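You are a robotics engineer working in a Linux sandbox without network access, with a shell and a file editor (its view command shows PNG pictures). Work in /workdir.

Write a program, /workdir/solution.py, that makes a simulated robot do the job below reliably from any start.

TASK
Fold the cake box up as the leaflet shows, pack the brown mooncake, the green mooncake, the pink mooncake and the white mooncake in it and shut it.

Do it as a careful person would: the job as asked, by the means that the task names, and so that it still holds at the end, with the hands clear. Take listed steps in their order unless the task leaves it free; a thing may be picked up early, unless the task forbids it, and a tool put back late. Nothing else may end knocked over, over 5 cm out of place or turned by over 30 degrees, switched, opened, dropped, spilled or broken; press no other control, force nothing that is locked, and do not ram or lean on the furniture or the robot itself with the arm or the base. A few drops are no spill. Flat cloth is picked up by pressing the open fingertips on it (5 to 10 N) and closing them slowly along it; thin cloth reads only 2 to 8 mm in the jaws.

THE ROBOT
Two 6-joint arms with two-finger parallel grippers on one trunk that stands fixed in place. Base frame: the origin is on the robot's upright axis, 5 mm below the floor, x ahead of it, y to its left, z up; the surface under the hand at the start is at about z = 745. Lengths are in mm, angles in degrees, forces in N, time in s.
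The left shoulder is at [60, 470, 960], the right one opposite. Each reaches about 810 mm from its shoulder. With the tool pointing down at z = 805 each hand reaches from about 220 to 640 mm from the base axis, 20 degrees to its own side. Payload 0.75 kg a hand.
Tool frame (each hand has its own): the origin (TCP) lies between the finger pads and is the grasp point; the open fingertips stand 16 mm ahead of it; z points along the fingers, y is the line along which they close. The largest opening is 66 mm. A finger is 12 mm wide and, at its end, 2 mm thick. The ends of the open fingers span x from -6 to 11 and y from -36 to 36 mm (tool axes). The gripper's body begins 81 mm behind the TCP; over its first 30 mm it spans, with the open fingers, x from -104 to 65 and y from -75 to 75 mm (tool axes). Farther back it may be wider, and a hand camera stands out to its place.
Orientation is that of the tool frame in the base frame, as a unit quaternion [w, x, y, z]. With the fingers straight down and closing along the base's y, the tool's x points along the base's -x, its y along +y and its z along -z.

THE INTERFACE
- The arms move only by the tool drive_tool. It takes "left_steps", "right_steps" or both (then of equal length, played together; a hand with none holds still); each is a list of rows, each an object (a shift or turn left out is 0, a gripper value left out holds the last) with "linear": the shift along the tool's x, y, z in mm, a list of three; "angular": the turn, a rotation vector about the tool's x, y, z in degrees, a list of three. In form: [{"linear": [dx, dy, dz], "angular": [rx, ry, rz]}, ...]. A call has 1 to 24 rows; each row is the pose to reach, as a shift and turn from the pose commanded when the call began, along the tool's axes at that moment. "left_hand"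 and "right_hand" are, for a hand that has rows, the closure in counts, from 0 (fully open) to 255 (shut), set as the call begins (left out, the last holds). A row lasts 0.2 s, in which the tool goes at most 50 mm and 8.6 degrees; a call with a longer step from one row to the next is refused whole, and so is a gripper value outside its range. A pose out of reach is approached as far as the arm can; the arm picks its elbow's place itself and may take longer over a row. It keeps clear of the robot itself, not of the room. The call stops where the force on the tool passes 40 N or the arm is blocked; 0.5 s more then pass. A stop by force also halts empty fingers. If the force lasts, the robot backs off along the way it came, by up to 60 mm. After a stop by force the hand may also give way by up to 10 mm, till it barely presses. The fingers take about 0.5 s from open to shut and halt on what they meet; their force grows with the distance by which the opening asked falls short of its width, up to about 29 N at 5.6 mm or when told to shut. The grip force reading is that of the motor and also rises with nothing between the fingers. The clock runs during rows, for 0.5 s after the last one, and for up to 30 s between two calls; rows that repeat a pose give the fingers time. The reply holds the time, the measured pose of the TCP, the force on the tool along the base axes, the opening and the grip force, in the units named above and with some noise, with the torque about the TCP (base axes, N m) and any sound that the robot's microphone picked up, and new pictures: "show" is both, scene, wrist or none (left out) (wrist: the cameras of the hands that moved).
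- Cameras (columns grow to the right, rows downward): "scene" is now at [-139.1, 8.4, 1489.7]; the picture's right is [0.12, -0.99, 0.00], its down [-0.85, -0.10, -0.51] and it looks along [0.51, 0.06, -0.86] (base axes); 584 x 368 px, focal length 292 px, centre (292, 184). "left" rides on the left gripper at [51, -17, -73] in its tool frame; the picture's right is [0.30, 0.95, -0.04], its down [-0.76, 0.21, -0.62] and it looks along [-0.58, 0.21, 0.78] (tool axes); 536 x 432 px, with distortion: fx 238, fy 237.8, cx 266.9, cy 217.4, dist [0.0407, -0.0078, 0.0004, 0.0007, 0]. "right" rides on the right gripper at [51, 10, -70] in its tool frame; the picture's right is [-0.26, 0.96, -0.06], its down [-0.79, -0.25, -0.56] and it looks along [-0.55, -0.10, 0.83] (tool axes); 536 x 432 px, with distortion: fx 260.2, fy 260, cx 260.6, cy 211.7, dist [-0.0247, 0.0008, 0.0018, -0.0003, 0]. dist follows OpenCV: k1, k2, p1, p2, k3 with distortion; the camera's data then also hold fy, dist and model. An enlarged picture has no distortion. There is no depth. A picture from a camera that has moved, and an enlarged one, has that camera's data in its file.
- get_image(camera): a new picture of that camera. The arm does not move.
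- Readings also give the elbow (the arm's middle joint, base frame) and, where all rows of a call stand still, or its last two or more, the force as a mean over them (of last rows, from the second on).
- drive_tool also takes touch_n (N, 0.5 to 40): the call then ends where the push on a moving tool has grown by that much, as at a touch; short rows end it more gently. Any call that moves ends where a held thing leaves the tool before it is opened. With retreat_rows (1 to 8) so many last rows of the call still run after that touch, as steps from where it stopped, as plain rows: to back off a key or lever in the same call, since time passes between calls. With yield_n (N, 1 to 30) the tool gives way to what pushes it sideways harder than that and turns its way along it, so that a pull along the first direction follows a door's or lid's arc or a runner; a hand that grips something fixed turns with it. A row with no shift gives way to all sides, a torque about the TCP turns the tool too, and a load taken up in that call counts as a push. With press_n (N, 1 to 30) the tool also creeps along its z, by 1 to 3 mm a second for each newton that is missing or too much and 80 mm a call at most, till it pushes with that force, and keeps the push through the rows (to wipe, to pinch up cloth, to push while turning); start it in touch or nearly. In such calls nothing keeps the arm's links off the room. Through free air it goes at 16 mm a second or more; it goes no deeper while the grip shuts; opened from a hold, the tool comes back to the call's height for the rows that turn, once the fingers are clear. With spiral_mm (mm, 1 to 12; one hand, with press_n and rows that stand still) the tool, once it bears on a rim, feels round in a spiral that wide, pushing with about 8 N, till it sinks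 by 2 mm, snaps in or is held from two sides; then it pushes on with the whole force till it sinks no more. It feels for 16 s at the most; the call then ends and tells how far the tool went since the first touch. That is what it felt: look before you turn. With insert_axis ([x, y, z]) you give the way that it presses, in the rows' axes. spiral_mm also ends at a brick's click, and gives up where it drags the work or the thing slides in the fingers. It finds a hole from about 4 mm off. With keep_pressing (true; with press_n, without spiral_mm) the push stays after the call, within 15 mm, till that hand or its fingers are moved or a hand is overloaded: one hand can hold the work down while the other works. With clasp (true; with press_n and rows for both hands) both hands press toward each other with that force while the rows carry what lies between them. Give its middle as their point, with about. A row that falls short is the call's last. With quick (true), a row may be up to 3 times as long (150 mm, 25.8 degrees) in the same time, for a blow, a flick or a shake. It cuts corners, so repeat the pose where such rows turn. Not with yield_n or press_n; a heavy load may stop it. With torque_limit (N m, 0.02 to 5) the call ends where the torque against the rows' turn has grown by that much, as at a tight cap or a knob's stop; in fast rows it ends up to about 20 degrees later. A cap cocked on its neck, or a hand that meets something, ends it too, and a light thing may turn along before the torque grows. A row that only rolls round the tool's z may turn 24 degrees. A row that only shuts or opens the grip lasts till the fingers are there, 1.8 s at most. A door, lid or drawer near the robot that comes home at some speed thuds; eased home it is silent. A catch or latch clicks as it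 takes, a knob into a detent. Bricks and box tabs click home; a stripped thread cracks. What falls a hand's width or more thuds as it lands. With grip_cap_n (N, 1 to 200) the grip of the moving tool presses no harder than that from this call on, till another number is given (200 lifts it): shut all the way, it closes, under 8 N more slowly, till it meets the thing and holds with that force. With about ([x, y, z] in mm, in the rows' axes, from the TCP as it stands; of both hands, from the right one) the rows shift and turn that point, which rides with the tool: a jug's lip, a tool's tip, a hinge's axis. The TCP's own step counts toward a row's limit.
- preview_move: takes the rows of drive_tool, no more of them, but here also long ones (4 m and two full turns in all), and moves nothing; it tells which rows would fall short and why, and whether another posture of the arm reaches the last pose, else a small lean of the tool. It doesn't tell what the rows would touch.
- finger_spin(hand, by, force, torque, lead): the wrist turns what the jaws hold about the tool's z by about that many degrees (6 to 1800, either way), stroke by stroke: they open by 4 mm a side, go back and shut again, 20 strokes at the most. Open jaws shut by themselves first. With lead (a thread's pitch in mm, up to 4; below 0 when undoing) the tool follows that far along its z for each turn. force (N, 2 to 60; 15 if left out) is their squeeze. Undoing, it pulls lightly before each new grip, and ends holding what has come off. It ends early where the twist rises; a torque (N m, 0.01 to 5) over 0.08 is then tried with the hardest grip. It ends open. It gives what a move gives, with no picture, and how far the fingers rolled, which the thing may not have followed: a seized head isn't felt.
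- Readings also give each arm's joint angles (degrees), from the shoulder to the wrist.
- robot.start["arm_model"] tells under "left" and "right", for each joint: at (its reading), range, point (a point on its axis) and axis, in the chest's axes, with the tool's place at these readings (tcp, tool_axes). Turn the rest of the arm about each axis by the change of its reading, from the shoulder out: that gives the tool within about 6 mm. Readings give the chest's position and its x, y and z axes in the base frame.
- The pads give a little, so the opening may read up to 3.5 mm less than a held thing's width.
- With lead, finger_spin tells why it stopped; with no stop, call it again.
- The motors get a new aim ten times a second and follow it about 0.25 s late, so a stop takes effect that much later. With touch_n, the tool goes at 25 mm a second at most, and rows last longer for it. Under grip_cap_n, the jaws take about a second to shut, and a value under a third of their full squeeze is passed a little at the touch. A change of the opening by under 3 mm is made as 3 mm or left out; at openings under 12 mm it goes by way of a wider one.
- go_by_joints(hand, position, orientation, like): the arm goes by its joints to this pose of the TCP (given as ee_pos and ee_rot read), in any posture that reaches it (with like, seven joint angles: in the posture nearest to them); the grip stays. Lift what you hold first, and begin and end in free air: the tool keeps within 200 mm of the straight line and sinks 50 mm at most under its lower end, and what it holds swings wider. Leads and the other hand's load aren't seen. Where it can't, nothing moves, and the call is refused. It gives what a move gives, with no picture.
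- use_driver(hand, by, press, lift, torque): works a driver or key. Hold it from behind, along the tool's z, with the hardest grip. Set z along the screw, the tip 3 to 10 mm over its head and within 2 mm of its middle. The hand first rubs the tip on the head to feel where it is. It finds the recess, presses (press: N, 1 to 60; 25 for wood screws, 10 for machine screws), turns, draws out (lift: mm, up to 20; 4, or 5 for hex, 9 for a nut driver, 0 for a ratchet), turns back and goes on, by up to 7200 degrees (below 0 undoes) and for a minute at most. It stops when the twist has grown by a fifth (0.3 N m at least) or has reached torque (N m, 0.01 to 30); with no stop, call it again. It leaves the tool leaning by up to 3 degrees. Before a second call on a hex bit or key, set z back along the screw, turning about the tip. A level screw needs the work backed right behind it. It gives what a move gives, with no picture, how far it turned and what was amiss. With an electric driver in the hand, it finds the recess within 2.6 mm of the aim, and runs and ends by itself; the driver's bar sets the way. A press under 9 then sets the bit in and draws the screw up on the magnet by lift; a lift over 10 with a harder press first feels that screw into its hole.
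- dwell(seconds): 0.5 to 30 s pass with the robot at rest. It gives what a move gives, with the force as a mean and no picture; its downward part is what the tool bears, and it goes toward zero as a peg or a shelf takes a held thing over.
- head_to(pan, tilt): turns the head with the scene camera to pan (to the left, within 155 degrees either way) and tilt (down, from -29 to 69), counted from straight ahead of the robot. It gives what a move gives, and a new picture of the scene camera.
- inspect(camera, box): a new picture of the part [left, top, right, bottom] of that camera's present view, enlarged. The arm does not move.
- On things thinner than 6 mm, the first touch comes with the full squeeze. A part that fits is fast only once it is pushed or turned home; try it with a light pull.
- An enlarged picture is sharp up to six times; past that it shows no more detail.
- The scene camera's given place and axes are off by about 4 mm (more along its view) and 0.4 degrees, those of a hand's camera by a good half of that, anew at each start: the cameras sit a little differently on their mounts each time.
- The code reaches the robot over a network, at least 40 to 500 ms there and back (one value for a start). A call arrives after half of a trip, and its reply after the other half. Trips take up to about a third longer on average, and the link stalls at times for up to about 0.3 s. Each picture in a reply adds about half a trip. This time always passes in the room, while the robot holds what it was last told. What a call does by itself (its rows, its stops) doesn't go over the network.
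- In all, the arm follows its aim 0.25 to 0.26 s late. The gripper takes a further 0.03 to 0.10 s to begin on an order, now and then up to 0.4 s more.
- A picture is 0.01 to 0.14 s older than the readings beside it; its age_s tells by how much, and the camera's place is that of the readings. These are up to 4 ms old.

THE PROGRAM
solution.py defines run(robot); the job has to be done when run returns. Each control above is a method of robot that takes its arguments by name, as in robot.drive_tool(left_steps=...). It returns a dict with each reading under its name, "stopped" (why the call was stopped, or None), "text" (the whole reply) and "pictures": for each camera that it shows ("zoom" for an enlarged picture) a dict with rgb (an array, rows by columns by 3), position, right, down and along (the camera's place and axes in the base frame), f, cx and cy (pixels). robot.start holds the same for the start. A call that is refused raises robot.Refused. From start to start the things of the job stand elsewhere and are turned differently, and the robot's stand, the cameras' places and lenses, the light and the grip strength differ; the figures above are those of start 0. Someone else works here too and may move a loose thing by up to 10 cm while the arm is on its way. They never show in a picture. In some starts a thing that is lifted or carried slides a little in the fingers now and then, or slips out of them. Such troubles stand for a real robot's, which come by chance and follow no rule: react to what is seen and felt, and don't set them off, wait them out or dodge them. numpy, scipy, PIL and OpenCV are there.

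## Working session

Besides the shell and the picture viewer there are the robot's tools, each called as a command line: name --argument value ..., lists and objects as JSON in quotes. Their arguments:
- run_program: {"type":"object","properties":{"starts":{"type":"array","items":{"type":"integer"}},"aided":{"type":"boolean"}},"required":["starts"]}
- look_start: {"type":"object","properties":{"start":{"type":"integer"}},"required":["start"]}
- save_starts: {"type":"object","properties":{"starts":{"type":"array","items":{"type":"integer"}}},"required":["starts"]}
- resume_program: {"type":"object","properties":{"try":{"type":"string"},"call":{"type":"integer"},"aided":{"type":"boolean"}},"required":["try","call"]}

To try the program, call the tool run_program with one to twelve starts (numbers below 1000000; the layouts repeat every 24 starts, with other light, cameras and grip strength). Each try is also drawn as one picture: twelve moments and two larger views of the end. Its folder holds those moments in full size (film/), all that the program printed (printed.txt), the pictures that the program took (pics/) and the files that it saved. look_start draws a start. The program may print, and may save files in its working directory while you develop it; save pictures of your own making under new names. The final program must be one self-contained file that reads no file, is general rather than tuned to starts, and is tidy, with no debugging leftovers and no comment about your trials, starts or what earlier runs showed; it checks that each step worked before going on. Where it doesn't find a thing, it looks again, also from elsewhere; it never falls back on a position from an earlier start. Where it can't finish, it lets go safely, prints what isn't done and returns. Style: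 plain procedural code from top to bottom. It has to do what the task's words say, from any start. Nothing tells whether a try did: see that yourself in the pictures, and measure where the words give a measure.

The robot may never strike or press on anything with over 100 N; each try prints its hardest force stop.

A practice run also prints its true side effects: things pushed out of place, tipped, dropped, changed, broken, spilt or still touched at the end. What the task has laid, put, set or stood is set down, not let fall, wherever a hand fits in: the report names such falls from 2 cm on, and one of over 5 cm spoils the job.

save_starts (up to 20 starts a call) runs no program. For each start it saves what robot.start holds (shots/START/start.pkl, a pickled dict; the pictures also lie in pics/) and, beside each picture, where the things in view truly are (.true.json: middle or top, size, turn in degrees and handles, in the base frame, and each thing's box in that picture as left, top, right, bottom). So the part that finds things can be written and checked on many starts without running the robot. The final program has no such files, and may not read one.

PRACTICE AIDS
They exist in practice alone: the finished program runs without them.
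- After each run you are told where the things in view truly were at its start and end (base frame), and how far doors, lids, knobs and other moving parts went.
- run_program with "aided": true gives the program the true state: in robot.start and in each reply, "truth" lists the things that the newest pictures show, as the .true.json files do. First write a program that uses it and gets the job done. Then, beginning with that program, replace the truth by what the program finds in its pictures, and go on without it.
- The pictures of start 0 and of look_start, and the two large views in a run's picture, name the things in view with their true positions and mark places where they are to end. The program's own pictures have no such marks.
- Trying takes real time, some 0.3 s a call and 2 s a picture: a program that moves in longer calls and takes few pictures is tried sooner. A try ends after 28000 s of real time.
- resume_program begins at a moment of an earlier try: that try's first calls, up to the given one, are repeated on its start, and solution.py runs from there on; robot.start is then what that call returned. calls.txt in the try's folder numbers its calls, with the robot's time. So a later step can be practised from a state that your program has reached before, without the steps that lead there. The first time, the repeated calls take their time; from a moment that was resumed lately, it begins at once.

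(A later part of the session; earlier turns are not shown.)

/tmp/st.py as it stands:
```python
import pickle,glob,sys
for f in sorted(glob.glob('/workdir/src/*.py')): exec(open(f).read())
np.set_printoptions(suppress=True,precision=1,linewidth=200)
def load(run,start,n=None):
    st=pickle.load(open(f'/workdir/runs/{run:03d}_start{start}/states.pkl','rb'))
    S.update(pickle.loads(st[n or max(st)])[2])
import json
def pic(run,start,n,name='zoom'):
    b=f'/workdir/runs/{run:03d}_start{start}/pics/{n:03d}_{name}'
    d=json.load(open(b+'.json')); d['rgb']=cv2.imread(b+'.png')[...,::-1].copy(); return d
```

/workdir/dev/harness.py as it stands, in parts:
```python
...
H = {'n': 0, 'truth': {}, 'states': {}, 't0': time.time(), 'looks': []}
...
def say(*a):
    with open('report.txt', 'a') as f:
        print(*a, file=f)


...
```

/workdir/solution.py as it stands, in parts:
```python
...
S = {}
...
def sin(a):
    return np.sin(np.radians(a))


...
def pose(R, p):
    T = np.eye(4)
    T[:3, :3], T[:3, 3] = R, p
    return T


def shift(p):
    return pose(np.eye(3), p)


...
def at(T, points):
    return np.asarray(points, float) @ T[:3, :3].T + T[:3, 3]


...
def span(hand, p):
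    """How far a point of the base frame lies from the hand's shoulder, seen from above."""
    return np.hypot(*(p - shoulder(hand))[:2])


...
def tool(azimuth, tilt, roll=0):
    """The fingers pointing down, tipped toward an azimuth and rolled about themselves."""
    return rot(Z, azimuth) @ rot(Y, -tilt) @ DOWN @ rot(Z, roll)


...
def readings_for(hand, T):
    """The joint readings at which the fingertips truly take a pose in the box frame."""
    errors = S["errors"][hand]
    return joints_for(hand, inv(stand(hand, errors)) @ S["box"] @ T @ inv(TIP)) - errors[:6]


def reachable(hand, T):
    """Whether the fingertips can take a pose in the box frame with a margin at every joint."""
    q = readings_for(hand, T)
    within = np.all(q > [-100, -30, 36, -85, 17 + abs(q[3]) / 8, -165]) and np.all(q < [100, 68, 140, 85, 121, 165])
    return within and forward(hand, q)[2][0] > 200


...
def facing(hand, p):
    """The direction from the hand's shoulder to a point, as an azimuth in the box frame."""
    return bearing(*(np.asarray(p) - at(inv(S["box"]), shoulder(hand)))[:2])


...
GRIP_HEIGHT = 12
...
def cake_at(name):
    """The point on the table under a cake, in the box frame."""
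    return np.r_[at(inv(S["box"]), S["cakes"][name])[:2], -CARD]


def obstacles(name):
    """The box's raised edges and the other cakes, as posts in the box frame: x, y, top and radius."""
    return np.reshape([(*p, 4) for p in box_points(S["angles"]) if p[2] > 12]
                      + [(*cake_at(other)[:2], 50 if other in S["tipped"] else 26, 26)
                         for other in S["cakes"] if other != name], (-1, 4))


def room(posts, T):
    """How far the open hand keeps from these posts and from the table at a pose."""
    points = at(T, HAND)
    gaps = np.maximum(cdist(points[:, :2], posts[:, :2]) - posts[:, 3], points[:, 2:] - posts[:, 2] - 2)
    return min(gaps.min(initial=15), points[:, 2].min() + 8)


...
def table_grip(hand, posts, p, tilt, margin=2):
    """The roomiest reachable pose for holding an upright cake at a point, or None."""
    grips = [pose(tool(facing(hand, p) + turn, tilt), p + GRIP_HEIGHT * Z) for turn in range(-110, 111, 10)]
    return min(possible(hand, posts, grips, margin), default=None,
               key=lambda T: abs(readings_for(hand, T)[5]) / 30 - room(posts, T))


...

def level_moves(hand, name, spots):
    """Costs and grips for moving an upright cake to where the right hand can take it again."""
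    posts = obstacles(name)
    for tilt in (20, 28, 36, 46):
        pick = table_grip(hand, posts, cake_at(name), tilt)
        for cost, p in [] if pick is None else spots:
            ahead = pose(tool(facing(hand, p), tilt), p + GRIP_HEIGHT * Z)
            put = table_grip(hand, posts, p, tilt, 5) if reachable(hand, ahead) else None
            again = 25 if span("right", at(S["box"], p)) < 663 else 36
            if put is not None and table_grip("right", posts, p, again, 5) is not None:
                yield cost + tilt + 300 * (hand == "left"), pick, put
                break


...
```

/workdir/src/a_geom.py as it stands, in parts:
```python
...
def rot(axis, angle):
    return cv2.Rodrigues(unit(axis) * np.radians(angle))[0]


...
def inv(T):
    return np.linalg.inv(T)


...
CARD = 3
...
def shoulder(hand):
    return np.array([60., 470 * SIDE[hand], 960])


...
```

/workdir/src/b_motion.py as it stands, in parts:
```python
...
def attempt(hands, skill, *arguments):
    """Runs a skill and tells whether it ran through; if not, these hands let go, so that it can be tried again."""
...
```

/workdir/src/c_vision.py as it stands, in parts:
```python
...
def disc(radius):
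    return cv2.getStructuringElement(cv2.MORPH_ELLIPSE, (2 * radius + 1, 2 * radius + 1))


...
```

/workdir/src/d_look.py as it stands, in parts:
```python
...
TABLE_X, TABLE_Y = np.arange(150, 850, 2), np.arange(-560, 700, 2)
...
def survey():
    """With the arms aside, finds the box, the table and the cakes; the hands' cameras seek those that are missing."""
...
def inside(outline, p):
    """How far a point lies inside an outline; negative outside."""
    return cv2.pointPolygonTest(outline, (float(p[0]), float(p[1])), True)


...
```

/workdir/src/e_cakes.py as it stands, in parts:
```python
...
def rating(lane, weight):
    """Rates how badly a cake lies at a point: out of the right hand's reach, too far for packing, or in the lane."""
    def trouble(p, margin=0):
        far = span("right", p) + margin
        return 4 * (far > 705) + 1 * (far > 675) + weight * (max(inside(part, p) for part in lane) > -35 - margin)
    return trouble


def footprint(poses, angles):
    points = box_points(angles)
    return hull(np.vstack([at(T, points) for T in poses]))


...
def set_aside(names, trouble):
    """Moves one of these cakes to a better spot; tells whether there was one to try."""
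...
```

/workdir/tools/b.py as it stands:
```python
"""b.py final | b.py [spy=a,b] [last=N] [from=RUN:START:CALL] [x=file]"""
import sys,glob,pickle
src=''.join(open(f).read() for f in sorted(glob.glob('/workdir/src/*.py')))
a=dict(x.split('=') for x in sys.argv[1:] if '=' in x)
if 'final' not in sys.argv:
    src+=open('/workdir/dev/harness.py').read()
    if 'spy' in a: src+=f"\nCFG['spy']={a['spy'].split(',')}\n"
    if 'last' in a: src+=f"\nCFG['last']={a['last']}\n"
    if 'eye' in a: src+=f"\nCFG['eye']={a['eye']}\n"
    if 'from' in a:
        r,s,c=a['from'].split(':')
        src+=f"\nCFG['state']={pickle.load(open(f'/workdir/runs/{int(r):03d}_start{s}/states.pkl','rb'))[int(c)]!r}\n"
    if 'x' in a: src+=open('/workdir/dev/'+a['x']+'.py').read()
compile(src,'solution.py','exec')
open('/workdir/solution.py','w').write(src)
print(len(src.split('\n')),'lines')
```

```bash
cd /workdir && cat dev/harness.py; grep -n "reachable(" src/*.py; python3 - <<'E'
import pickle,glob
s=pickle.load(open(sorted(glob.glob('shots/*/start.pkl'))[0],'rb'))
m=s['arm_model']['right']
print(m if not isinstance(m,dict) else {k:v for k,v in m.items()})
E
ls runs | grep -E '^07[345]' | tr '\n' ' '; cat tools/r.sh; cat tools/sum.py
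```

```text
# ================================================================ development harness
import pickle, sys, time, traceback
np.set_printoptions(suppress=True, precision=1, linewidth=200)
SHORT = {'left side': 'LS', 'right side': 'RS', 'left front ear': 'LF', 'right front ear': 'RF', 'left back ear': 'LB', 'right back ear': 'RB', 'front wall': 'FW', 'wall top': 'WT',
         'inner wall': 'IW', 'back wall': 'BW', 'lid': 'LID', 'left wing': 'LW', 'right wing': 'RW', 'lid flap': 'FL'}
H = {'n': 0, 'truth': {}, 'states': {}, 't0': time.time(), 'looks': []}
CFG = dict(spy=(), first=0, last=99, state=None)


def say(*a):
    with open('report.txt', 'a') as f:
        print(*a, file=f)


def fmt(v, n=0):
    return ','.join(f'{x:.{n}f}' for x in v)


def felt(h):
    q = read_joints(h)
    e = q - joints_for(h, H['cmd'][h])
    e = e - np.clip(e, *slack(h, q))
    J = np.stack([np.radians(give(h, q, f)) * STIFFNESS for f in np.eye(3)], 1)
    w = np.array([.15, 2.5, 1.5, .3, .15, 1])
    return np.linalg.lstsq(J / w[:, None], np.radians(e) * STIFFNESS / w, rcond=None)[0] @ S['box'][:3, :3]


def stack():
    f, out = sys._getframe(1), []
    while f:
        out.append((f.f_code.co_name, f.f_lineno))
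        f = f.f_back
    return out


def where():
    skip = {'where', 'move', 'move_both', 'h_move_both', 'h_look', 'swing', 'drive', 'call', 'look', 'zoom', 'rise', 'jump', 'wait', 'stack'}
    return next(f'{n}:{l}' for n, l in stack() if n not in skip)


class Proxy:
    def __init__(self, robot):
        self.robot, self.start, self.Refused = robot, robot.start, robot.Refused

    def __getattr__(self, name):
        def call(**kw):
            try:
                r = getattr(self.robot, name)(**kw)
            except self.Refused as e:
                say(H['n'], '!! REFUSED', where(), name, e)
                raise
            H['n'] += 1
            for t in r.get('truth') or []:
                H['truth'][t['name'].replace('cake box ', '').replace('lid wing', 'wing')] = dict(t, n=H['n'])
            odd = [l for l in r['text'].split('\n') if 'heard' in l or 'out of reach' in l]
            if r.get('stopped') or odd:
                say(H['n'], '!!', where(), (r.get('stopped') or '')[:110], *[o[:150] for o in odd])
            return r
        return call


def true_angles():
    T = H['truth']
    return ' '.join(f"{v}{T[k]['now']:.0f}" for k, v in SHORT.items() if k in T and T[k]['n'] >= H['n'] - 2 and abs(T[k]['now']) > .5)


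def true_box():
    b = H['truth'].get('cake box')
    if not b or b['n'] != H['n']:
        return ''
    return f"box {fmt(at(inv(S['box']), b['centre']))} y{b['yaw'] - heading(S['box']):.0f} t{b['tilt']}"


_move_both, _look, _survey, _attempt, _calibrate, _plan = move_both, look, survey, attempt, calibrate, plan_stations


def h_move_both(ways, gaps=None, *a, **k):
    _move_both(ways, gaps, *a, **k)
    H['cmd'] = S['command']
    low = [h for h in HANDS if (h in ways or h in (gaps or {})) and (here(h)[2, 3] < 75 or any(n in CFG['spy'] for n, _ in stack()))]
    if not low:
        return
    s = f"{H['n']} . {where()}"
    for h in low:
        p = here(h)[:3, 3]
        s += f" | {h[0]} {fmt(p, 1)} e {fmt(p - (inv(S['box']) @ S['aim'][h])[:3, 3], 1)} g{opening(h):.0f}/{S['reply'][h + '_grip_force']:.0f} F {fmt(felt(h))}"
        if np.linalg.norm(S['reply'][h + '_force']) > 22:
            s += f" R {fmt(S['reply'][h + '_force'])}"
    if any(n in CFG['spy'] for n, _ in stack()):
        zoom(at(S['box'], CFG.get('eye', 1.1 * np.r_[box_points(S['angles']), [[110, 0, 80], [-110, 0, 0]]])))
        s += ' | ' + true_angles() + ' ' + true_box()
    say(s)


def h_look(search=None):
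    before = (S['box'], dict(S['angles']))
    try:
        p = _look(search)
    except RuntimeError:
        say(H['n'], '!! look failed', S['misfit'], true_angles(), true_box())
        raise
    T = H['truth']
    s = ' '.join(f"{v}{S['angles'][k]:.0f}" + (f"({T[k]['now']:.0f})" if k in T and T[k]['n'] >= H['n'] - 2 and abs(T[k]['now'] - S['angles'][k]) > 2.5 else '')
                 for k, v in SHORT.items() if S['angles'][k] or (k in T and abs(T[k]['now']) > 2.5))
    say(f"{H['n']} L {where()} t{S['reply']['t']:.0f} at {fmt(S['box'][:2, 3])},{heading(S['box']):.0f} m{S['misfit']:.2f} {s} | {true_box()}")
    C = camera('scene', None, S['errors'])
    H['looks'].append(dict(n=H['n'], pic={k: v for k, v in p.items()}, C=C, hidden=np.packbits(hiding(p, C)), q={h: read_joints(h) for h in HANDS}, cakes=dict(S['cakes']), before=before, search=search, box=S['box'], angles=dict(S['angles']), truth=dict(T)))
    return p


def h_survey(*a):
    _survey(*a)
    T = H['truth']
    say(f"{H['n']} S", ' '.join(f"{k} {fmt(p[:2])}" + (f"({fmt(p[:2] - T[k + ' mooncake']['centre'][:2])})" + f"TILT{T[k + ' mooncake']['tilt']:.0f}" * (T[k + ' mooncake']['tilt'] > 3) if k + ' mooncake' in T else '') + ('n' + fmt(S['tipped'][k], 1) if k in S['tipped'] else '') + '*' * (k in S['loose']) for k, p in S['cakes'].items()))


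def h_attempt(hands, skill, *a):
    def wrapped(*a):
        try:
            return skill(*a)
        except RuntimeError as e:
            say(H['n'], '!! attempt failed', skill.__name__, str(e)[:80])
            raise
    return _attempt(hands, wrapped, *a)


def h_calibrate(reach):
    ok = _calibrate(reach)
    b = H['truth'].get('cake box')
    say(H['n'], 'C', ok, [sum(v[0] == n for v in S['views']) for n in ('left', 'right', 'scene')], *(fmt(S['errors'][h][:6], 1) for h in HANDS), f"z {S['box'][2, 3]:.1f}", b and b['centre'][2] + 1.5)
    return ok


def h_plan():
    _plan()
    say(H['n'], 'P', *(f'{k} {fmt(T[:2, 3])}' for k, T in S['stations'].items()))


_ff, _fb = find_flowers, fit_box


def fit_box(*a):
    r = _fb(*a)
    S['misfit'] = r[2]
    return r


def find_flowers(picture, C, xs, ys):
    r = _ff(picture, C, xs, ys)
    if not r and ys[0] - xs[0] < 100 or any(s < .33 for s, _ in r):
        say(H['n'], 'K', round(ys[0] - xs[0]), *(f'{s:.2f}@{fmt(p[:2])}' for s, p in r))
    return r


move_both, look, survey, attempt, calibrate, plan_stations = h_move_both, h_look, h_survey, h_attempt, h_calibrate, h_plan


def checkpoint(k):
    keep = {a: b for a, b in S.items() if a not in ('robot', 'reply', 'scene', 'bare')}
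    keep['scene'] = {a: b for a, b in S['scene'].items() if a != 'rgb'}
    H['states'][H['n']] = pickle.dumps((k, H['n'], keep))
    pickle.dump(H['states'], open('states.pkl', 'wb'))
    say(f"{H['n']} == step {k} t{S['reply']['t']:.0f} real {time.time() - H['t0']:.0f}")


def run(robot):
    proxy, first = Proxy(robot), 0
    try:
        if CFG['state']:
            first, H['n'], keep = pickle.loads(CFG['state'])
            S.update(keep, robot=proxy)
            S.setdefault('tipped', {}); S.setdefault('loose', set())
            S['scene']['rgb'] = np.zeros((368, 584, 3), np.uint8)
            wait(.5)
        else:
            begin(proxy)
        for k, (name, step) in enumerate(STEPS):
            if first <= k <= CFG['last']:
                perform(globals()[step.__name__])
                checkpoint(k + 1)
        print('done')
    except Exception as e:
        print('FAILED', H['n'], repr(e)[:150])
        say(H['n'], '!! FAILED', traceback.format_exc() if not isinstance(e, RuntimeError) else e)
    pickle.dump(H['looks'], open('looks.pkl', 'wb'))
src/b_motion.py:41:def reachable(hand, T):
src/d_look.py:128:        if clear and sight[2] < -.45 and reachable(hand, inv(S["box"]) @ pose(R, p)):
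src/e_cakes.py:33:    return [T for T in grips if reachable(hand, T) and room(posts, T) > margin]
src/e_cakes.py:130:            put = table_grip(hand, posts, p, tilt, 5) if reachable(hand, ahead) else None
src/e_cakes.py:196:        if pick is not None and reachable("right", put):
src/f_fold.py:61:        if all(reachable("right", U) and inside(S["table"], at(S["box"], U[:3, 3])) > 10 for U in ends):
{'at': [51.63, 15.29, 0.0, 72.89, 0.11, 93.11, 51.33], 'range': [[-175.0, 175.0], [-104.0, 70.0], [0.0, 0.0], [2.0, 178.0], [-175.0, 175.0], [-105.0, 126.0], [-175.0, 175.0]], 'point': [[60.0, -470.0, -48.1], [60.0, -470.0, 0.0], [60.0, -470.0, 0.0], [144.7, -362.9, 273.7], [268.8, -206.2, 280.1], [330.9, -127.9, 283.3], [329.3, -129.6, 178.5]], 'axis': [[0.0, 0.0, 1.0], [-0.784, 0.6207, 0.0], [0.0, 0.0, 0.0], [-0.784, 0.6207, 0.0], [0.6204, 0.7836, 0.0319], [-0.7841, 0.6207, 0.0019], [-0.0153, -0.0163, -0.9998]], 'slides': [False, False, False, False, False, False, False], 'tcp': [327.9, -131.1, 83.6], 'tool_axes': [[-0.9999, -0.0045, 0.0146], [-0.0047, 0.9999, -0.0163], [-0.0145, -0.0163, -0.9998]]}
073_start25 073_start27 073_start28 073_start29 073_start31 073_start34 073_start35 073_start57 073_start94 074_start40 074_start41 074_start42 074_start43 074_start49 074_start51 074_start52 074_start53 074_start54 075_start1008 075_start1010 075_start1016 075_start1020 075_start1021 075_start1022 075_start1023 075_start1028 075_start1029 075_start1031 # r.sh RUN START FROM TO [pattern]
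cd /workdir; awk -v a=$3 -v b=$4 '$1>=a && $1<=b' runs/$(printf %03d $1)_start$2/report.txt | grep -E "${5:-.}" | sed -E "s/(${DROP:-LF|RF})-?[0-9]+(\([0-9-]+\))? //g; s/ [a-z_]+:([0-9]+)/ \1/" | cut -c1-${W:-175}
import sys,glob,re,pickle,collections
run=int(sys.argv[1])
for d in sorted(glob.glob(f'/workdir/runs/{run:03d}_start*'),key=lambda s:int(s.split('start')[1])):
    L=open(d+'/report.txt').read().split('\n')
    looks=pickle.load(open(d+'/looks.pkl','rb'))
    T=looks[-1]['truth']
    c=collections.Counter(''.join(w[0] for w in list(l['search'])[0].split()).upper() for l in looks if l['search'])
    print(d.split('start')[1],' '.join(f"{a}{T[k]['now']:.1f}" for a,k in (('BW','back wall'),('LID','lid'),('FL','lid flap'),('LW','left wing'),('RW','right wing')) if k in T),'est %.1f'%(looks[-1]['angles']['lid']+looks[-1]['angles']['back wall']),' '.join(f'{k}{v}' for k,v in c.items()), 'S',sum(' S ' in l for l in L),'maxm',max(re.findall(r' m(0\.\d+)','\n'.join(L))))
    for l in L:
        if ('!!' in l and 'click' not in l and not ('left the tool' in l and 'carry' not in l)) or 'TILT' in l or ' K ' in l: print('    ',l[:150])
```

```bash
cd /workdir && python3 - <<'E'
import re
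src=open('solution.py').read()
for n in ('find_flowers','survey','find_cakes','flower'):
    for m in re.finditer(r'^def %s\w*\(.*?(?=^\S)'%n,src,re.S|re.M): print(m.group(0))
print([l for l in src.split('\n') if l.startswith('TABLE_')])
E
```

```text
def find_flowers(picture, C, low, high):
    """The mooncakes' tops between two corners in the base frame, as pairs of a score and a point."""
    z = S["box"][2, 3] + CAKE_TOP
    uv = pixels(picture, C, plane(np.arange(low[0], high[0], 2) + .75, np.arange(low[1], high[1], 2) + .75, z))
    uv = cv2.resize(np.float32(uv), None, fx=4, fy=4)
    grey = np.log(picture["rgb"].mean(2) + 20)
    ways = blur(directions(blur(sample(grey - blur(grey, 2.5), uv), .6), .005), 1.6)[::2, ::2].copy()
    grey = blur(sample(grey, uv), .6)
    lines = np.tanh((blur(grey, 1) - blur(grey, 4))[::2, ::2] / .06) + np.float32(.01)
    # Close up, in the hand's shadow, the pattern shows as relief more than as dark lines.
    relief = .4 if picture.get("dist") is None else .75
    score, found = 0, []
    for dark, edges in FLOWERS:
        score = np.maximum(score, (1 - relief) * match(lines, dark) + relief * match(ways, edges))
    while score.max() > .26:
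        _, best, _, (i, j) = cv2.minMaxLoc(score)
        found.append((best, np.array([low[0] + i + 22, low[1] + j + 22, z])))
        cv2.circle(score, (i, j), 40, 0, -1)
    return found



def survey():
    """With the arms aside, finds the box, the table and the cakes; the hands' cameras seek those that are missing."""
    park(*HANDS)
    look()
    C, z = camera("scene", None, S["errors"]), S["box"][2, 3]
    pictures = [zoom([(x, y, z) for x in (230, 780) for y in ys]) for ys in ((130, 650), (-440, 200))]
    tone = map_table(pictures, C)
    cakes = []
    for picture in pictures:
        cakes = add_cakes(cakes, picture, C)
    for y, x in product((-160, -420, 100, 360), (490, 230)):
        if len(cakes) < len(CAKES):
            cakes = add_cakes(cakes, zoom(plane((x, x + 290), (y, y + 290), z).reshape(-1, 3)), C)
    S["cakes"], S["tipped"] = name_cakes(cakes), {}
    for name in CAKES:
        if name not in S["cakes"] or name in S["loose"]:
            seek_tumbled(name, tone, C)
    for hand in reversed(HANDS):
        for x, y in ((500, 380), (500, 100), (330, 60), (330, 340)):
            if len(S["cakes"]) < len(CAKES):
                T = pose(tool(0, -10), [x, y * SIDE[hand], z + safe_height() + 20])
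                swing(hand, inv(S["box"]) @ T, gap=66, rest=1, show="wrist")
                cakes = add_cakes(cakes, S["reply"]["pictures"][hand], camera(hand, read_joints(hand), S["errors"]))
                S["cakes"] = name_cakes(cakes) | S["cakes"]
        park(hand)



def flower(radius, turn):
    """The pattern pressed into a mooncake's top, at a pixel a millimetre: its dark lines, and their directions."""
    k = (np.arange(-22, 23) + 1j * np.arange(-22, 23)[:, None]) / radius
    rings = [(0, .76), (0, .14)] + [(.43 * np.exp(1j * np.radians(turn + a)), .2) for a in range(0, 360, 60)]
    near = np.array([np.exp(-(abs(k - c) - r) ** 2 * radius ** 2 / 2.7) for c, r in rings], np.float32)
    ways = sum(line * np.exp(2j * np.angle(k - c)) for line, (c, _) in zip(near, rings))
    lines, ways = -near.max(0), np.float32(np.dstack([ways.real, ways.imag]))
    return lines - blur(lines, 2), ways - blur(ways, 4)



['TABLE_X, TABLE_Y = np.arange(150, 850, 2), np.arange(-560, 700, 2)']
```

```bash
cd /workdir && python3 - <<'E'
import sys;sys.path.insert(0,'tools');from ed import *
fn('level_moves','''def level_picks(hand, posts, p):
    """Tilts and poses for taking an upright cake; for one far off, the hand lies as flat as the wrist allows."""
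    picks = {tilt: table_grip(hand, posts, p, tilt) for tilt in (20, 28, 36)}
    for tilt in range(52, 40, -2):
        T = pose(tool(facing(hand, p), tilt), p + (GRIP_HEIGHT + 1) * Z)
        q = readings_for(hand, T)
        if q[1] < 69.5 and abs(q[3]) < 45 and q[4] > 11 and room(posts, T) > 2:
            picks[tilt] = T
            break
    return [(tilt, T) for tilt, T in picks.items() if T is not None]


def level_moves(hand, name, spots):
    """Costs and grips for moving an upright cake to where the right hand can take it again."""
    posts = obstacles(name)
    for tilt, pick in level_picks(hand, posts, cake_at(name)):
        lean = min(tilt, 36)
        for cost, p in spots:
            ahead = pose(tool(facing(hand, p), lean), p + GRIP_HEIGHT * Z)
            put = table_grip(hand, posts, p, lean, 5) if reachable(hand, ahead) else None
            again = 25 if span("right", at(S["box"], p)) < 663 else 36
            if put is not None and table_grip("right", posts, p, again, 5) is not None:
                yield cost + tilt + 300 * (hand == "left"), pick, shift(22 * sin(tilt - lean) * Z) @ put
                break
''')
E
python3 tools/b.py final; diff solution.py dev/final_075.py
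sed -e 's/<715/<742/' dev/logi.py > dev/logi2.py
nproc; (for s in 0 1 2 3; do timeout 560 python3 dev/logi2.py $s $((s+1)) > /tmp/l$s.txt 2>&1 & done; wait); cut -c1-230 /tmp/l[0-3].txt
```

```text
1754 lines
1107,1118d1106
< def level_picks(hand, posts, p):
<     """Tilts and poses for taking an upright cake; for one far off, the hand lies as flat as the wrist allows."""
<     picks = {tilt: table_grip(hand, posts, p, tilt) for tilt in (20, 28, 36)}
<     for tilt in range(52, 40, -2):
<         T = pose(tool(facing(hand, p), tilt), p + (GRIP_HEIGHT + 1) * Z)
<         q = readings_for(hand, T)
<         if q[1] < 69.5 and abs(q[3]) < 45 and q[4] > 11 and room(posts, T) > 2:
<             picks[tilt] = T
<             break
<     return [(tilt, T) for tilt, T in picks.items() if T is not None]
< 
< 
1122,1126c1110,1114
<     for tilt, pick in level_picks(hand, posts, cake_at(name)):
<         lean = min(tilt, 36)
<         for cost, p in spots:
<             ahead = pose(tool(facing(hand, p), lean), p + GRIP_HEIGHT * Z)
<             put = table_grip(hand, posts, p, lean, 5) if reachable(hand, ahead) else None
---
>     for tilt in (20, 28, 36, 46):
>         pick = table_grip(hand, posts, cake_at(name), tilt)
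>         for cost, p in [] if pick is None else spots:
>             ahead = pose(tool(facing(hand, p), tilt), p + GRIP_HEIGHT * Z)
>             put = table_grip(hand, posts, p, tilt, 5) if reachable(hand, ahead) else None
1129c1117
<                 yield cost + tilt + 300 * (hand == "left"), pick, shift(22 * sin(tilt - lean) * Z) @ put
---
>                 yield cost + tilt + 300 * (hand == "left"), pick, put
2
0 0 [445. -20.] bR20>550,-310 gR20>560,-240 wR36>590,-120 | | | B G P W ok 2s
0 1 [385. -20.] gR20>490,-290 bR20>520,-210 pR20>570,-300 | | | B G P W ok 3s
0 2 [385. -20.] wR20>520,-220 bR36>540,-30 gL20>340,-120 gR20>530,-140 | | | B G P W ok 3s
0 3 [385. -20.] gR20>500,-240 pR20>570,-260 | | | B G P W ok 2s
0 4 [385. -20.] wR20>490,-290 gR20>520,-200 pR20>530,-120 | | | B G P W ok 2s
0 5 [385. -20.] gR20>490,-280 pR20>520,-200 bR20>570,-280 wR20>530,-120 | | | B G P W ok 4s
0 6 [385. -20.] pR20>510,-230 wR20>560,-340 bR20>530,-150 | | | B G P W ok 3s
0 7 [389. -20.] bR20>530,-190 wR20>530,-120 pR20>600,-160 | | | B G P W ok 3s
0 8 [385. -20.] pR20>530,-150 gR20>540,-70 bR36>610,-130 wR36>560,-0 | | | B G P wR28>510,-150 W ok 4s
0 9 [385. -20.] wR20>490,-280 pR20>540,-340 gR20>520,-210 | | | bR36>590,-100 B G P W ok 4s
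0 10 [407. -20.] bR20>520,-240 gR20>550,-170 pR20>560,-90 wR20>610,-220 | | | B G P W ok 3s
0 11 [403. -20.] bR20>510,-330 gR20>510,-250 wR28>540,-170 | | | B G P W ok 3s
0 12 [393. -20.] bR20>500,-370 pR20>510,-450 | | | B G P W ok 2s
0 13 [385. -20.] gR20>490,-340 wR20>490,-260 | | | B G P W ok 2s
0 14 [385. -20.] gR20>490,-340 wR20>490,-260 bR20>520,-190 | | | B G P W ok 3s
0 15 [385. -20.] wR20>490,-320 gR20>510,-390 pR20>500,-240 bR36>630,-180 | | | B G P W ok 5s
0 16 [385. -20.] wR20>490,-250 bR20>520,-180 gR28>570,-250 pR20>530,-100 | | | B G P W ok 4s
0 17 [385. -20.] bR20>490,-290 pR20>540,-230 wR36>540,-50 | | | B G P W ok 3s
0 18 [385. -20.] pR20>500,-370 wR20>570,-410 | | | B G P W ok 2s
0 19 [385. -20.] gR20>490,-340 pR20>490,-260 wR20>540,-400 bR20>520,-180 | | | B G P W ok 5s
0 20 [385. -20.] gR20>490,-270 bR20>520,-190 pR20>570,-260 | | | B G P W ok 2s
0 21 [385. -20.] gR20>520,-190 pR20>530,-110 bR36>540,-30 wL20>330,-110 wR20>600,-180 | | | B G P W ok 4s
0 22 [423. -20.] bR20>530,-270 wR20>560,-190 gR20>610,-260 pR20>570,-110 | | | B G P W ok 3s
0 23 [385. -20.] gR20>490,-280 bR20>520,-200 wR28>570,-280 pR20>530,-120 | | | B G P W ok 4s
moves 177 bad 0
moves 205 bad 0
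moves 202 bad 0
moves 200 bad 0
```

```bash
cd /workdir && cat > dev/xfar.py <<'E'


def far_plan(sp):
    free = cv2.erode(S['bare'], disc(20))
    for name in sorted(S['cakes'], key=lambda n: -span('right', S['cakes'][n])):
        posts = obstacles(name)
        pick = table_grip('right', posts, cake_at(name), 36)
        if pick is None:
            continue
        for az in range(40, 10, -2):
            p = shoulder('right') + sp * rot(Z, az) @ X
            p[2] = S['box'][2, 3] - CARD
            i, j = np.int32((p[:2] - (TABLE_X[0], TABLE_Y[0])) / 2)
            if inside(S['table'], p) > 45 and free[j, i]:
                picks = level_picks('right', posts, at(inv(S['box']), p))
                if picks:
                    tilt, put = picks[-1]
                    return name, pick, shift(22 * sin(tilt - 36) * Z) @ put


def fold_sides():
    for sp in (720, 734, 741):
        survey()
        plan = far_plan(sp)
        say(H['n'], 'FAR', sp, plan and plan[0])
        if not plan:
            continue
        name = plan[0]
        attempt(['right'], carry, 'right', *plan)
        for _ in range(3):
            survey()
            far = span('right', S['cakes'][name])
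            say(H['n'], 'FAR now', round(far), [t for t, _ in level_picks('right', obstacles(name), cake_at(name))])
            if far < 700 or not set_aside([name], rating([footprint([S["box"]], S["angles"])], 2)):
                break
E
python3 tools/b.py last=1 x=xfar
```

```text
1978 lines
```

run_program --starts '[16,3,11,13]' --aided true

```text
start 16: the program ran to its end; ended at 500 s after 258 calls; force stops 0; side effects: none; picture: runs/076_start16/film.png
truly, at the start (base frame, mm): cake box middle [520.0, 250.0, 743.0], turned -6.0 degrees; brown mooncake middle [391.0, 28.0, 754.0], turned 17.0 degrees; cake box inside top [520.0, 252.0, 744.0], turned -6.0 degrees; green mooncake middle [555.0, 14.0, 754.0], turned -73.0 degrees; pink mooncake middle [322.0, 15.0, 754.0], turned 86.0 degrees; white mooncake middle [368.0, -155.0, 754.0], turned 78.0 degrees; cake box left side middle [409.0, 263.0, 743.0], turned to -0.0 degrees (shut 90.0, open 0.0); cake box left back ear middle [420.0, 364.0, 743.0], turned to 0.0 degrees (shut 90.0, open 0.0); cake box left front ear middle [398.0, 161.0, 743.0], turned to -0.0 degrees (shut 90.0, open 0.0); cake box back wall middle [532.0, 352.0, 743.0], turned to -0.0 degrees (shut 90.0, open 0.0); cake box front wall middle [509.0, 148.0, 743.0], turned to -0.0 degrees (shut 90.0, open 0.0); cake box wall top middle [506.0, 120.0, 743.0], turned to -0.0 degrees (shut 90.0, open 0.0); cake box left lid wing middle [442.0, 463.0, 743.0], turned to 0.0 degrees (shut 90.0, open 0.0); cake box inner wall middle [502.0, 91.0, 743.0], turned to -0.0 degrees (shut 90.0, open 0.0); cake box right side middle [632.0, 237.0, 743.0], turned to -0.0 degrees (shut 90.0, open 0.0); cake box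 lid middle [543.0, 448.0, 743.0], turned to 0.0 degrees (shut 90.0, open 0.0)
truly, at the end (base frame, mm): cake box middle [403.0, 176.0, 743.0], turned -4.0 degrees; brown mooncake middle [521.0, -167.0, 754.0], turned 33.0 degrees; cake box inside top [403.0, 178.0, 744.0], turned -4.0 degrees; green mooncake middle [543.0, -47.0, 754.0], turned -107.0 degrees; pink mooncake middle [575.0, -248.0, 754.0], turned 48.0 degrees; white mooncake middle [494.0, -247.0, 754.0], turned 29.0 degrees; cake box lid flap middle [421.0, 467.0, 743.0], turned to 0.0 degrees (shut 90.0, open 0.0); cake box left lid wing middle [314.0, 384.0, 743.0], turned to 0.0 degrees (shut 90.0, open 0.0); cake box lid middle [415.0, 375.0, 743.0], turned to 0.0 degrees (shut 90.0, open 0.0); cake box left back ear middle [298.0, 285.0, 743.0], turned to 0.2 degrees (shut 90.0, open 0.0); cake box right lid wing middle [517.0, 372.0, 743.0], turned to 0.1 degrees (shut 90.0, open 0.0); cake box back wall middle [410.0, 278.0, 743.0], turned to -0.0 degrees (shut 90.0, open 0.0); cake box right back ear middle [521.0, 271.0, 743.0], turned to 0.0 degrees (shut 90.0, open 0.0); cake box left side middle [291.0, 183.0, 743.0], turned to 0.0 degrees (shut 90.0, open 0.0)
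truly, parts that move: cake box left side turns from 90 (shut) to 0 (open) degrees: -0 at the start, -0 to -0 on the way, 0 at the end; cake box left back ear turns from 90 (shut) to 0 (open) degrees: 0 at the start, 0 to 0.2 on the way, 0.2 at the end; cake box left front ear turns from 90 (shut) to 0 (open) degrees: -0 at the start, -0 to -0 on the way, 0 at the end; cake box back wall turns from 90 (shut) to 0 (open) degrees: -0 at the start, -0 to -0 on the way, -0 at the end; cake box front wall turns from 90 (shut) to 0 (open) degrees: -0 at the start, -0 to -0 on the way, 0 at the end; cake box wall top turns from 90 (shut) to 0 (open) degrees: -0 at the start, -0 to -0 on the way, -0 at the end; cake box left lid wing turns from 90 (shut) to 0 (open) degrees: 0 at the start, 0 to 0 on the way, 0 at the end; cake box inner wall turns from 90 (shut) to 0 (open) degrees: -0 at the start, -0 to -0 on the way, 0 at the end
done

start 3: the program ran to its end; ended at 526 s after 234 calls; force stops 0; side effects: none; picture: runs/076_start3/film.png
truly, at the start (base frame, mm): cake box middle [385.0, 264.0, 747.0], turned 44.0 degrees; brown mooncake middle [541.0, -91.0, 758.0], turned -8.0 degrees; cake box inside top [384.0, 265.0, 749.0], turned 44.0 degrees; green mooncake middle [366.0, -144.0, 758.0], turned 115.0 degrees; pink mooncake middle [420.0, -7.0, 758.0], turned -58.0 degrees; white mooncake middle [510.0, -311.0, 758.0], turned -84.0 degrees; cake box left side middle [304.0, 186.0, 747.0], turned to 0.0 degrees (shut 90.0, open 0.0); cake box left front ear middle [375.0, 112.0, 747.0], turned to -0.0 degrees (shut 90.0, open 0.0); cake box left back ear middle [233.0, 260.0, 747.0], turned to 0.0 degrees (shut 90.0, open 0.0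); cake box front wall middle [455.0, 190.0, 747.0], turned to -0.0 degrees (shut 90.0, open 0.0); cake box back wall middle [314.0, 338.0, 747.0], turned to -0.0 degrees (shut 90.0, open 0.0); cake box wall top middle [475.0, 169.0, 747.0], turned to -0.0 degrees (shut 90.0, open 0.0); cake box inner wall middle [495.0, 148.0, 747.0], turned to -0.0 degrees (shut 90.0, open 0.0); cake box left lid wing middle [171.0, 340.0, 747.0], turned to 0.0 degrees (shut 90.0, open 0.0); cake box right side middle [466.0, 341.0, 747.0], turned to -0.0 degrees (shut 90.0, open 0.0); cake box lid middle [247.0, 408.0, 747.0], turned to -0.0 degrees (shut 90.0, open 0.0)
truly, at the end (base frame, mm): cake box middle [432.0, 188.0, 747.0], turned 43.0 degrees; brown mooncake middle [575.0, -76.0, 758.0], turned 12.0 degrees; cake box inside top [431.0, 189.0, 749.0], turned 43.0 degrees; green mooncake middle [501.0, -236.0, 758.0], turned 166.0 degrees; pink mooncake middle [529.0, -165.0, 758.0], turned -110.0 degrees; white mooncake middle [510.0, -311.0, 758.0], turned -84.0 degrees; cake box right lid wing middle [368.0, 405.0, 747.0], turned to 0.0 degrees (shut 90.0, open 0.0); cake box lid flap middle [233.0, 400.0, 747.0], turned to 0.0 degrees (shut 90.0, open 0.0); cake box lid middle [296.0, 333.0, 747.0], turned to 0.0 degrees (shut 90.0, open 0.0); cake box right back ear middle [444.0, 338.0, 747.0], turned to 0.0 degrees (shut 90.0, open 0.0); cake box left lid wing middle [220.0, 266.0, 747.0], turned to 0.0 degrees (shut 90.0, open 0.0); cake box back wall middle [362.0, 262.0, 747.0], turned to -0.0 degrees (shut 90.0, open 0.0); cake box right side middle [514.0, 264.0, 747.0], turned to 0.0 degrees (shut 90.0, open 0.0); cake box left back ear middle [281.0,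 185.0, 747.0], turned to 0.1 degrees (shut 90.0, open 0.0)
truly, parts that move: cake box left side turns from 90 (shut) to 0 (open) degrees: 0 at the start, 0 to 0 on the way, 0 at the end; cake box left front ear turns from 90 (shut) to 0 (open) degrees: -0 at the start, -0 to -0 on the way, 0 at the end; cake box left back ear turns from 90 (shut) to 0 (open) degrees: 0 at the start, 0 to 0.1 on the way, 0.1 at the end; cake box front wall turns from 90 (shut) to 0 (open) degrees: -0 at the start, -0 to 0.1 on the way, 0.1 at the end; cake box back wall turns from 90 (shut) to 0 (open) degrees: -0 at the start, -0 to -0 on the way, -0 at the end; cake box wall top turns from 90 (shut) to 0 (open) degrees: -0 at the start, -0 to 0.1 on the way, 0.1 at the end; cake box inner wall turns from 90 (shut) to 0 (open) degrees: -0 at the start, -0 to -0 on the way, 0 at the end; cake box left lid wing turns from 90 (shut) to 0 (open) degrees: 0 at the start, 0 to 0 on the way, 0 at the end
done

start 11: the program ran to its end; ended at 588 s after 261 calls; force stops 0; side effects: none; picture: runs/076_start11/film.png
truly, at the start (base frame, mm): cake box middle [486.0, 288.0, 735.0], turned -32.0 degrees; brown mooncake middle [423.0, -79.0, 747.0], turned -118.0 degrees; cake box inside top [487.0, 289.0, 736.0], turned -32.0 degrees; green mooncake middle [290.0, -183.0, 747.0], turned -1.0 degrees; pink mooncake middle [583.0, -70.0, 747.0], turned 150.0 degrees; white mooncake middle [529.0, 21.0, 747.0], turned -173.0 degrees; cake box left side middle [391.0, 347.0, 735.0], turned to -0.0 degrees (shut 90.0, open 0.0); cake box front wall middle [431.0, 201.0, 735.0], turned to -0.0 degrees (shut 90.0, open 0.0); cake box left front ear middle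 [336.0, 260.0, 735.0], turned to -0.0 degrees (shut 90.0, open 0.0); cake box wall top middle [416.0, 176.0, 735.0], turned to -0.0 degrees (shut 90.0, open 0.0); cake box back wall middle [540.0, 374.0, 735.0], turned to -0.0 degrees (shut 90.0, open 0.0); cake box left back ear middle [445.0, 433.0, 735.0], turned to 0.0 degrees (shut 90.0, open 0.0); cake box inner wall middle [401.0, 152.0, 735.0], turned to -0.0 degrees (shut 90.0, open 0.0); cake box right side middle [581.0, 228.0, 735.0], turned to -0.0 degrees (shut 90.0, open 0.0); cake box right front ear middle [526.0, 141.0, 735.0], turned to -0.0 degrees (shut 90.0, open 0.0); cake box right back ear middle [635.0, 314.0, 735.0], turned to 0.0 degrees (shut 90.0, open 0.0)
truly, at the end (base frame, mm): cake box middle [403.0, 183.0, 735.0], turned -3.0 degrees; brown mooncake middle [515.0, -326.0, 747.0], turned -148.0 degrees; cake box inside top [403.0, 184.0, 737.0], turned -3.0 degrees; green mooncake middle [513.0, -246.0, 747.0], turned -35.0 degrees; pink mooncake middle [564.0, -58.0, 747.0], turned -124.0 degrees; white mooncake middle [544.0, -167.0, 747.0], turned -166.0 degrees; cake box lid flap middle [418.0, 474.0, 735.0], turned to 0.0 degrees (shut 90.0, open 0.0); cake box left lid wing middle [312.0, 390.0, 735.0], turned to 0.1 degrees (shut 90.0, open 0.0); cake box lid middle [414.0, 382.0, 735.0], turned to 0.0 degrees (shut 90.0, open 0.0); cake box left back ear middle [296.0, 290.0, 735.0], turned to 0.2 degrees (shut 90.0, open 0.0); cake box right lid wing middle [515.0, 380.0, 735.0], turned to 0.1 degrees (shut 90.0, open 0.0); cake box back wall middle [408.0, 285.0, 735.0], turned to -0.0 degrees (shut 90.0, open 0.0); cake box right back ear middle [520.0, 278.0, 735.0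], turned to 0.0 degrees (shut 90.0, open 0.0); cake box left side middle [291.0, 189.0, 735.0], turned to 0.0 degrees (shut 90.0, open 0.0)
truly, parts that move: cake box left side turns from 90 (shut) to 0 (open) degrees: -0 at the start, -0 to -0 on the way, 0 at the end; cake box front wall turns from 90 (shut) to 0 (open) degrees: -0 at the start, -0 to -0 on the way, 0 at the end; cake box left front ear turns from 90 (shut) to 0 (open) degrees: -0 at the start, -0 to -0 on the way, 0 at the end; cake box wall top turns from 90 (shut) to 0 (open) degrees: -0 at the start, -0.1 to -0 on the way, -0 at the end; cake box back wall turns from 90 (shut) to 0 (open) degrees: -0 at the start, -0 to -0 on the way, -0 at the end; cake box left back ear turns from 90 (shut) to 0 (open) degrees: 0 at the start, 0 to 0.2 on the way, 0.2 at the end; cake box inner wall turns from 90 (shut) to 0 (open) degrees: -0 at the start, -0 to 0.1 on the way, 0 at the end; cake box right side turns from 90 (shut) to 0 (open) degrees: -0 at the start, -0 to -0 on the way, 0 at the end
done

start 13: the program ran to its end; ended at 455 s after 231 calls; force stops 0; side effects: none; picture: runs/076_start13/film.png
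truly, at the start (base frame, mm): cake box middle [433.0, 76.0, 742.0], turned 20.0 degrees; brown mooncake middle [263.0, -230.0, 755.0], turned 6.0 degrees; cake box inside top [433.0, 77.0, 744.0], turned 20.0 degrees; green mooncake middle [437.0, -328.0, 755.0], turned -60.0 degrees; pink mooncake middle [557.0, -183.0, 755.0], turned 54.0 degrees; white mooncake middle [360.0, -149.0, 755.0], turned 117.0 degrees; cake box left side middle [328.0, 37.0, 742.0], turned to -0.0 degrees (shut 90.0, open 0.0); cake box left back ear middle [293.0, 133.0, 742.0], turned to 0.0 degrees (shut 90.0, open 0.0); cake box left front ear middle [363.0, -59.0, 742.0], turned to -0.0 degrees (shut 90.0, open 0.0); cake box back wall middle [398.0, 172.0, 742.0], turned to -0.0 degrees (shut 90.0, open 0.0); cake box left lid wing middle [269.0, 231.0, 742.0], turned to 0.0 degrees (shut 90.0, open 0.0); cake box front wall middle [468.0, -21.0, 742.0], turned to -0.0 degrees (shut 90.0, open 0.0); cake box wall top middle [478.0, -48.0, 742.0], turned to -0.0 degrees (shut 90.0, open 0.0); cake box lid middle [365.0, 263.0, 742.0], turned to 0.0 degrees (shut 90.0, open 0.0); cake box inner wall middle [488.0, -74.0, 742.0], turned to -0.0 degrees (shut 90.0, open 0.0); cake box right side middle [539.0, 114.0, 742.0], turned to -0.0 degrees (shut 90.0, open 0.0)
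truly, at the end (base frame, mm): cake box middle [403.0, 163.0, 742.0], turned 2.0 degrees; brown mooncake middle [263.0, -230.0, 755.0], turned 6.0 degrees; cake box inside top [403.0, 165.0, 744.0], turned 2.0 degrees; green mooncake middle [487.0, -339.0, 755.0], turned -103.0 degrees; pink mooncake middle [614.0, -174.0, 755.0], turned 107.0 degrees; white mooncake middle [487.0, -260.0, 755.0], turned 117.0 degrees; cake box lid flap middle [395.0, 455.0, 742.0], turned to 0.0 degrees (shut 90.0, open 0.0); cake box left lid wing middle [296.0, 363.0, 742.0], turned to 0.1 degrees (shut 90.0, open 0.0); cake box lid middle [398.0, 363.0, 742.0], turned to 0.0 degrees (shut 90.0, open 0.0); cake box right lid wing middle [499.0, 368.0, 742.0], turned to 0.0 degrees (shut 90.0, open 0.0); cake box left back ear middle [288.0, 262.0, 742.0], turned to 0.0 degrees (shut 90.0, open 0.0); cake box back wall middle [400.0, 266.0, 742.0], turned to -0.0 degrees (shut 90.0, open 0.0); cake box right back ear middle [512.0, 268.0, 742.0], turned to 0.0 degrees (shut 90.0, open 0.0)
truly, parts that move: cake box left side turns from 90 (shut) to 0 (open) degrees: -0 at the start, -0 to -0 on the way, 0 at the end; cake box left back ear turns from 90 (shut) to 0 (open) degrees: 0 at the start, 0 to 0 on the way, 0 at the end; cake box left front ear turns from 90 (shut) to 0 (open) degrees: -0 at the start, -0 to -0 on the way, 0 at the end; cake box back wall turns from 90 (shut) to 0 (open) degrees: -0 at the start, -0 to -0 on the way, -0 at the end; cake box left lid wing turns from 90 (shut) to 0 (open) degrees: 0 at the start, 0 to 0.1 on the way, 0.1 at the end; cake box front wall turns from 90 (shut) to 0 (open) degrees: -0 at the start, -0 to -0 on the way, 0 at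 the end; cake box wall top turns from 90 (shut) to 0 (open) degrees: -0 at the start, -0.1 to -0 on the way, -0 at the end; cake box lid turns from 90 (shut) to 0 (open) degrees: 0 at the start, 0 to 0 on the way, 0 at the end
done
```

```bash
cd /workdir && for s in 16 3 11 13; do echo == $s; sed -n '/== step 1/,$p' runs/076_start$s/report.txt | grep -E 'FAR|!!| K |TILT' | cut -c1-150; done; sed -n '/FAR 741/,$p' runs/076_start11/report.txt | grep -v ' L ' | cut -c1-130; ls runs/076_start11/pics | grep right.png | tail -3
```

```text
== 16
160 FAR 720 green
175 FAR now 719 [48]
191 FAR now 641 [20, 28, 36]
194 FAR 734 green
209 FAR now 731 [50]
224 FAR now 646 [20, 28, 36]
227 FAR 741 green
242 FAR now 735 [50]
258 FAR now 641 [20, 28, 36]
== 3
138 FAR 720 brown
153 FAR now 720 [48]
168 FAR now 646 [20, 28, 36]
171 FAR 734 brown
186 FAR now 730 [50]
201 FAR now 643 [20, 28, 36]
204 FAR 741 brown
219 FAR now 733 [50]
234 FAR now 648 [20, 28, 36]
== 11
165 FAR 720 pink
180 FAR now 718 [48]
195 FAR now 652 [20, 28, 36]
198 FAR 734 pink
213 FAR now 729 [50]
228 FAR now 643 [20, 28, 36]
231 FAR 741 pink
246 FAR now 733 [50]
261 FAR now 648 [20, 28, 36]
== 13
135 FAR 720 pink
150 FAR now 717 [48]
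165 FAR now 634 [20, 28, 36]
168 FAR 734 pink
183 FAR now 729 [50]
198 FAR now 642 [20, 28, 36]
201 FAR 741 pink
216 FAR now 736 [52]
231 FAR now 633 [20, 28, 36]
231 FAR 741 pink
233 . centred:1030 | r 172.2,-236.1,58.6 e 1.2,-1.0,-0.4 g66/0 F 1,1,-1
234 . carry:1064 | r 169.2,-232.6,8.0 e -0.7,1.6,-1.0 g66/0 F 0,0,-1
235 . carry:1065 | r 169.8,-232.1,8.1 e -0.2,2.1,-0.9 g48/3 F 0,0,-0
236 . carry:1068 | r 170.6,-233.1,26.2 e 0.7,1.1,-0.8 g48/3 F -0,-0,0
237 . carry:1070 | r 254.0,-183.9,30.7 e -0.3,-3.1,-3.4 g48/2 F 2,1,-2
238 . carry:1071 | r 253.5,-181.6,13.9 e -0.8,-0.8,-2.1 g48/3 F 1,1,-1
239 . carry:1075 | r 254.3,-181.6,13.3 e -0.0,-0.8,-2.8 g56/0 F 0,0,-0
240 . carry:1076 | r 230.6,-201.3,38.3 e 0.2,0.8,0.3 g56/0 F 0,0,-0
246 S brown 514,-332(-1,-6) pink 639,-20(-1,-4) green 512,-251(-1,-5) white 542,-171(-2,-4)
246 FAR now 733 [50]
248 . centred:1030 | r 250.0,-189.7,56.5 e 0.3,-2.5,-3.5 g66/0 F 1,1,-1
249 . carry:1064 | r 246.8,-186.0,7.6 e -1.9,0.2,-2.4 g66/0 F 1,1,-1
250 . carry:1065 | r 246.7,-184.7,7.5 e -2.0,1.5,-2.5 g47/5 F 3,2,-2
251 . carry:1068 | r 248.2,-187.6,25.5 e -0.6,-1.3,-2.5 g47/4 F 2,2,-1 R 16,13,-9
252 . carry:1070 | r 172.2,-231.0,30.7 e -0.6,0.1,-1.6 g47/5 F 1,1,-1
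253 . carry:1071 | r 171.9,-231.0,12.9 e -1.0,0.1,-1.4 g47/5 F -0,-0,0
254 . carry:1075 | r 171.5,-230.5,13.0 e -1.3,0.5,-1.3 g56/0 F 0,0,-0
255 . carry:1076 | r 155.1,-245.7,45.4 e 0.9,0.6,0.0 g56/0 F 0,0,-0
261 S brown 514,-332(-1,-6) pink 563,-62(-1,-4) green 512,-251(-1,-5) white 542,-171(-2,-4)
261 FAR now 648 [20, 28, 36]
261 == step 2 t586 real 572
255_right.png
274_right.png
290_right.png
```

```bash
cd /workdir && python3 tools/b.py
```

```text
1941 lines
```

run_program --starts '[1016]' --aided true

```text
start 1016: the program ran to its end; ended at 1705 s after 840 calls; force stops 0; side effects: none; picture: runs/077_start1016/film.png
truly, at the start (base frame, mm): cake box middle [490.0, 354.0, 737.0], turned 23.0 degrees; brown mooncake middle [445.0, 134.0, 748.0], turned 106.0 degrees; cake box inside top [489.0, 355.0, 738.0], turned 23.0 degrees; green mooncake middle [389.0, 42.0, 748.0], turned -179.0 degrees; pink mooncake middle [512.0, 0.0, 748.0], turned 134.0 degrees; white mooncake middle [312.0, 213.0, 748.0], turned 155.0 degrees; cake box left lid wing middle [318.0, 502.0, 737.0], turned to 0.0 degrees (shut 90.0, open 0.0); cake box left back ear middle [347.0, 405.0, 737.0], turned to 0.0 degrees (shut 90.0, open 0.0); cake box lid middle [413.0, 538.0, 737.0], turned to 0.0 degrees (shut 90.0, open 0.0); cake box back wall middle [450.0, 448.0, 737.0], turned to -0.0 degrees (shut 90.0, open 0.0); cake box left side middle [386.0, 311.0, 737.0], turned to -0.0 degrees (shut 90.0, open 0.0); cake box lid flap middle [378.0, 623.0, 737.0], turned to 0.0 degrees (shut 90.0, open 0.0); cake box left front ear middle [426.0, 216.0, 737.0], turned to -0.0 degrees (shut 90.0, open 0.0); cake box right lid wing middle [506.0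, 579.0, 737.0], turned to 0.0 degrees (shut 90.0, open 0.0); cake box right back ear middle [554.0, 491.0, 737.0], turned to 0.0 degrees (shut 90.0, open 0.0); cake box right side middle [593.0, 397.0, 737.0], turned to -0.0 degrees (shut 90.0, open 0.0)
truly, at the end (base frame, mm): cake box middle [377.0, -30.0, 737.0], turned -5.0 degrees; white mooncake middle [342.0, -49.0, 751.0], turned 162.0 degrees
truly, parts that move: cake box left lid wing turns from 90 (shut) to 0 (open) degrees: 0 at the start, 0 to 150.9 on the way, 87.9 at the end; cake box left back ear turns from 90 (shut) to 0 (open) degrees: 0 at the start, -21.1 to 148.8 on the way, 89.5 at the end; cake box lid turns from 90 (shut) to 0 (open) degrees: 0 at the start, 0 to 92.7 on the way, 92.7 at the end; cake box back wall turns from 90 (shut) to 0 (open) degrees: -0 at the start, -1.7 to 90.5 on the way, 88.4 at the end; cake box left side turns from 90 (shut) to 0 (open) degrees: -0 at the start, -0 to 143.9 on the way, 88.9 at the end; cake box lid flap turns from 90 (shut) to 0 (open) degrees: 0 at the start, 0 to 108.8 on the way, 87.2 at the end; cake box left front ear turns from 90 (shut) to 0 (open) degrees: -0 at the start, -21.1 to 147.9 on the way, 89.6 at the end; cake box right lid wing turns from 90 (shut) to 0 (open) degrees: 0 at the start, 0 to 155.7 on the way, 91.3 at the end
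done
```

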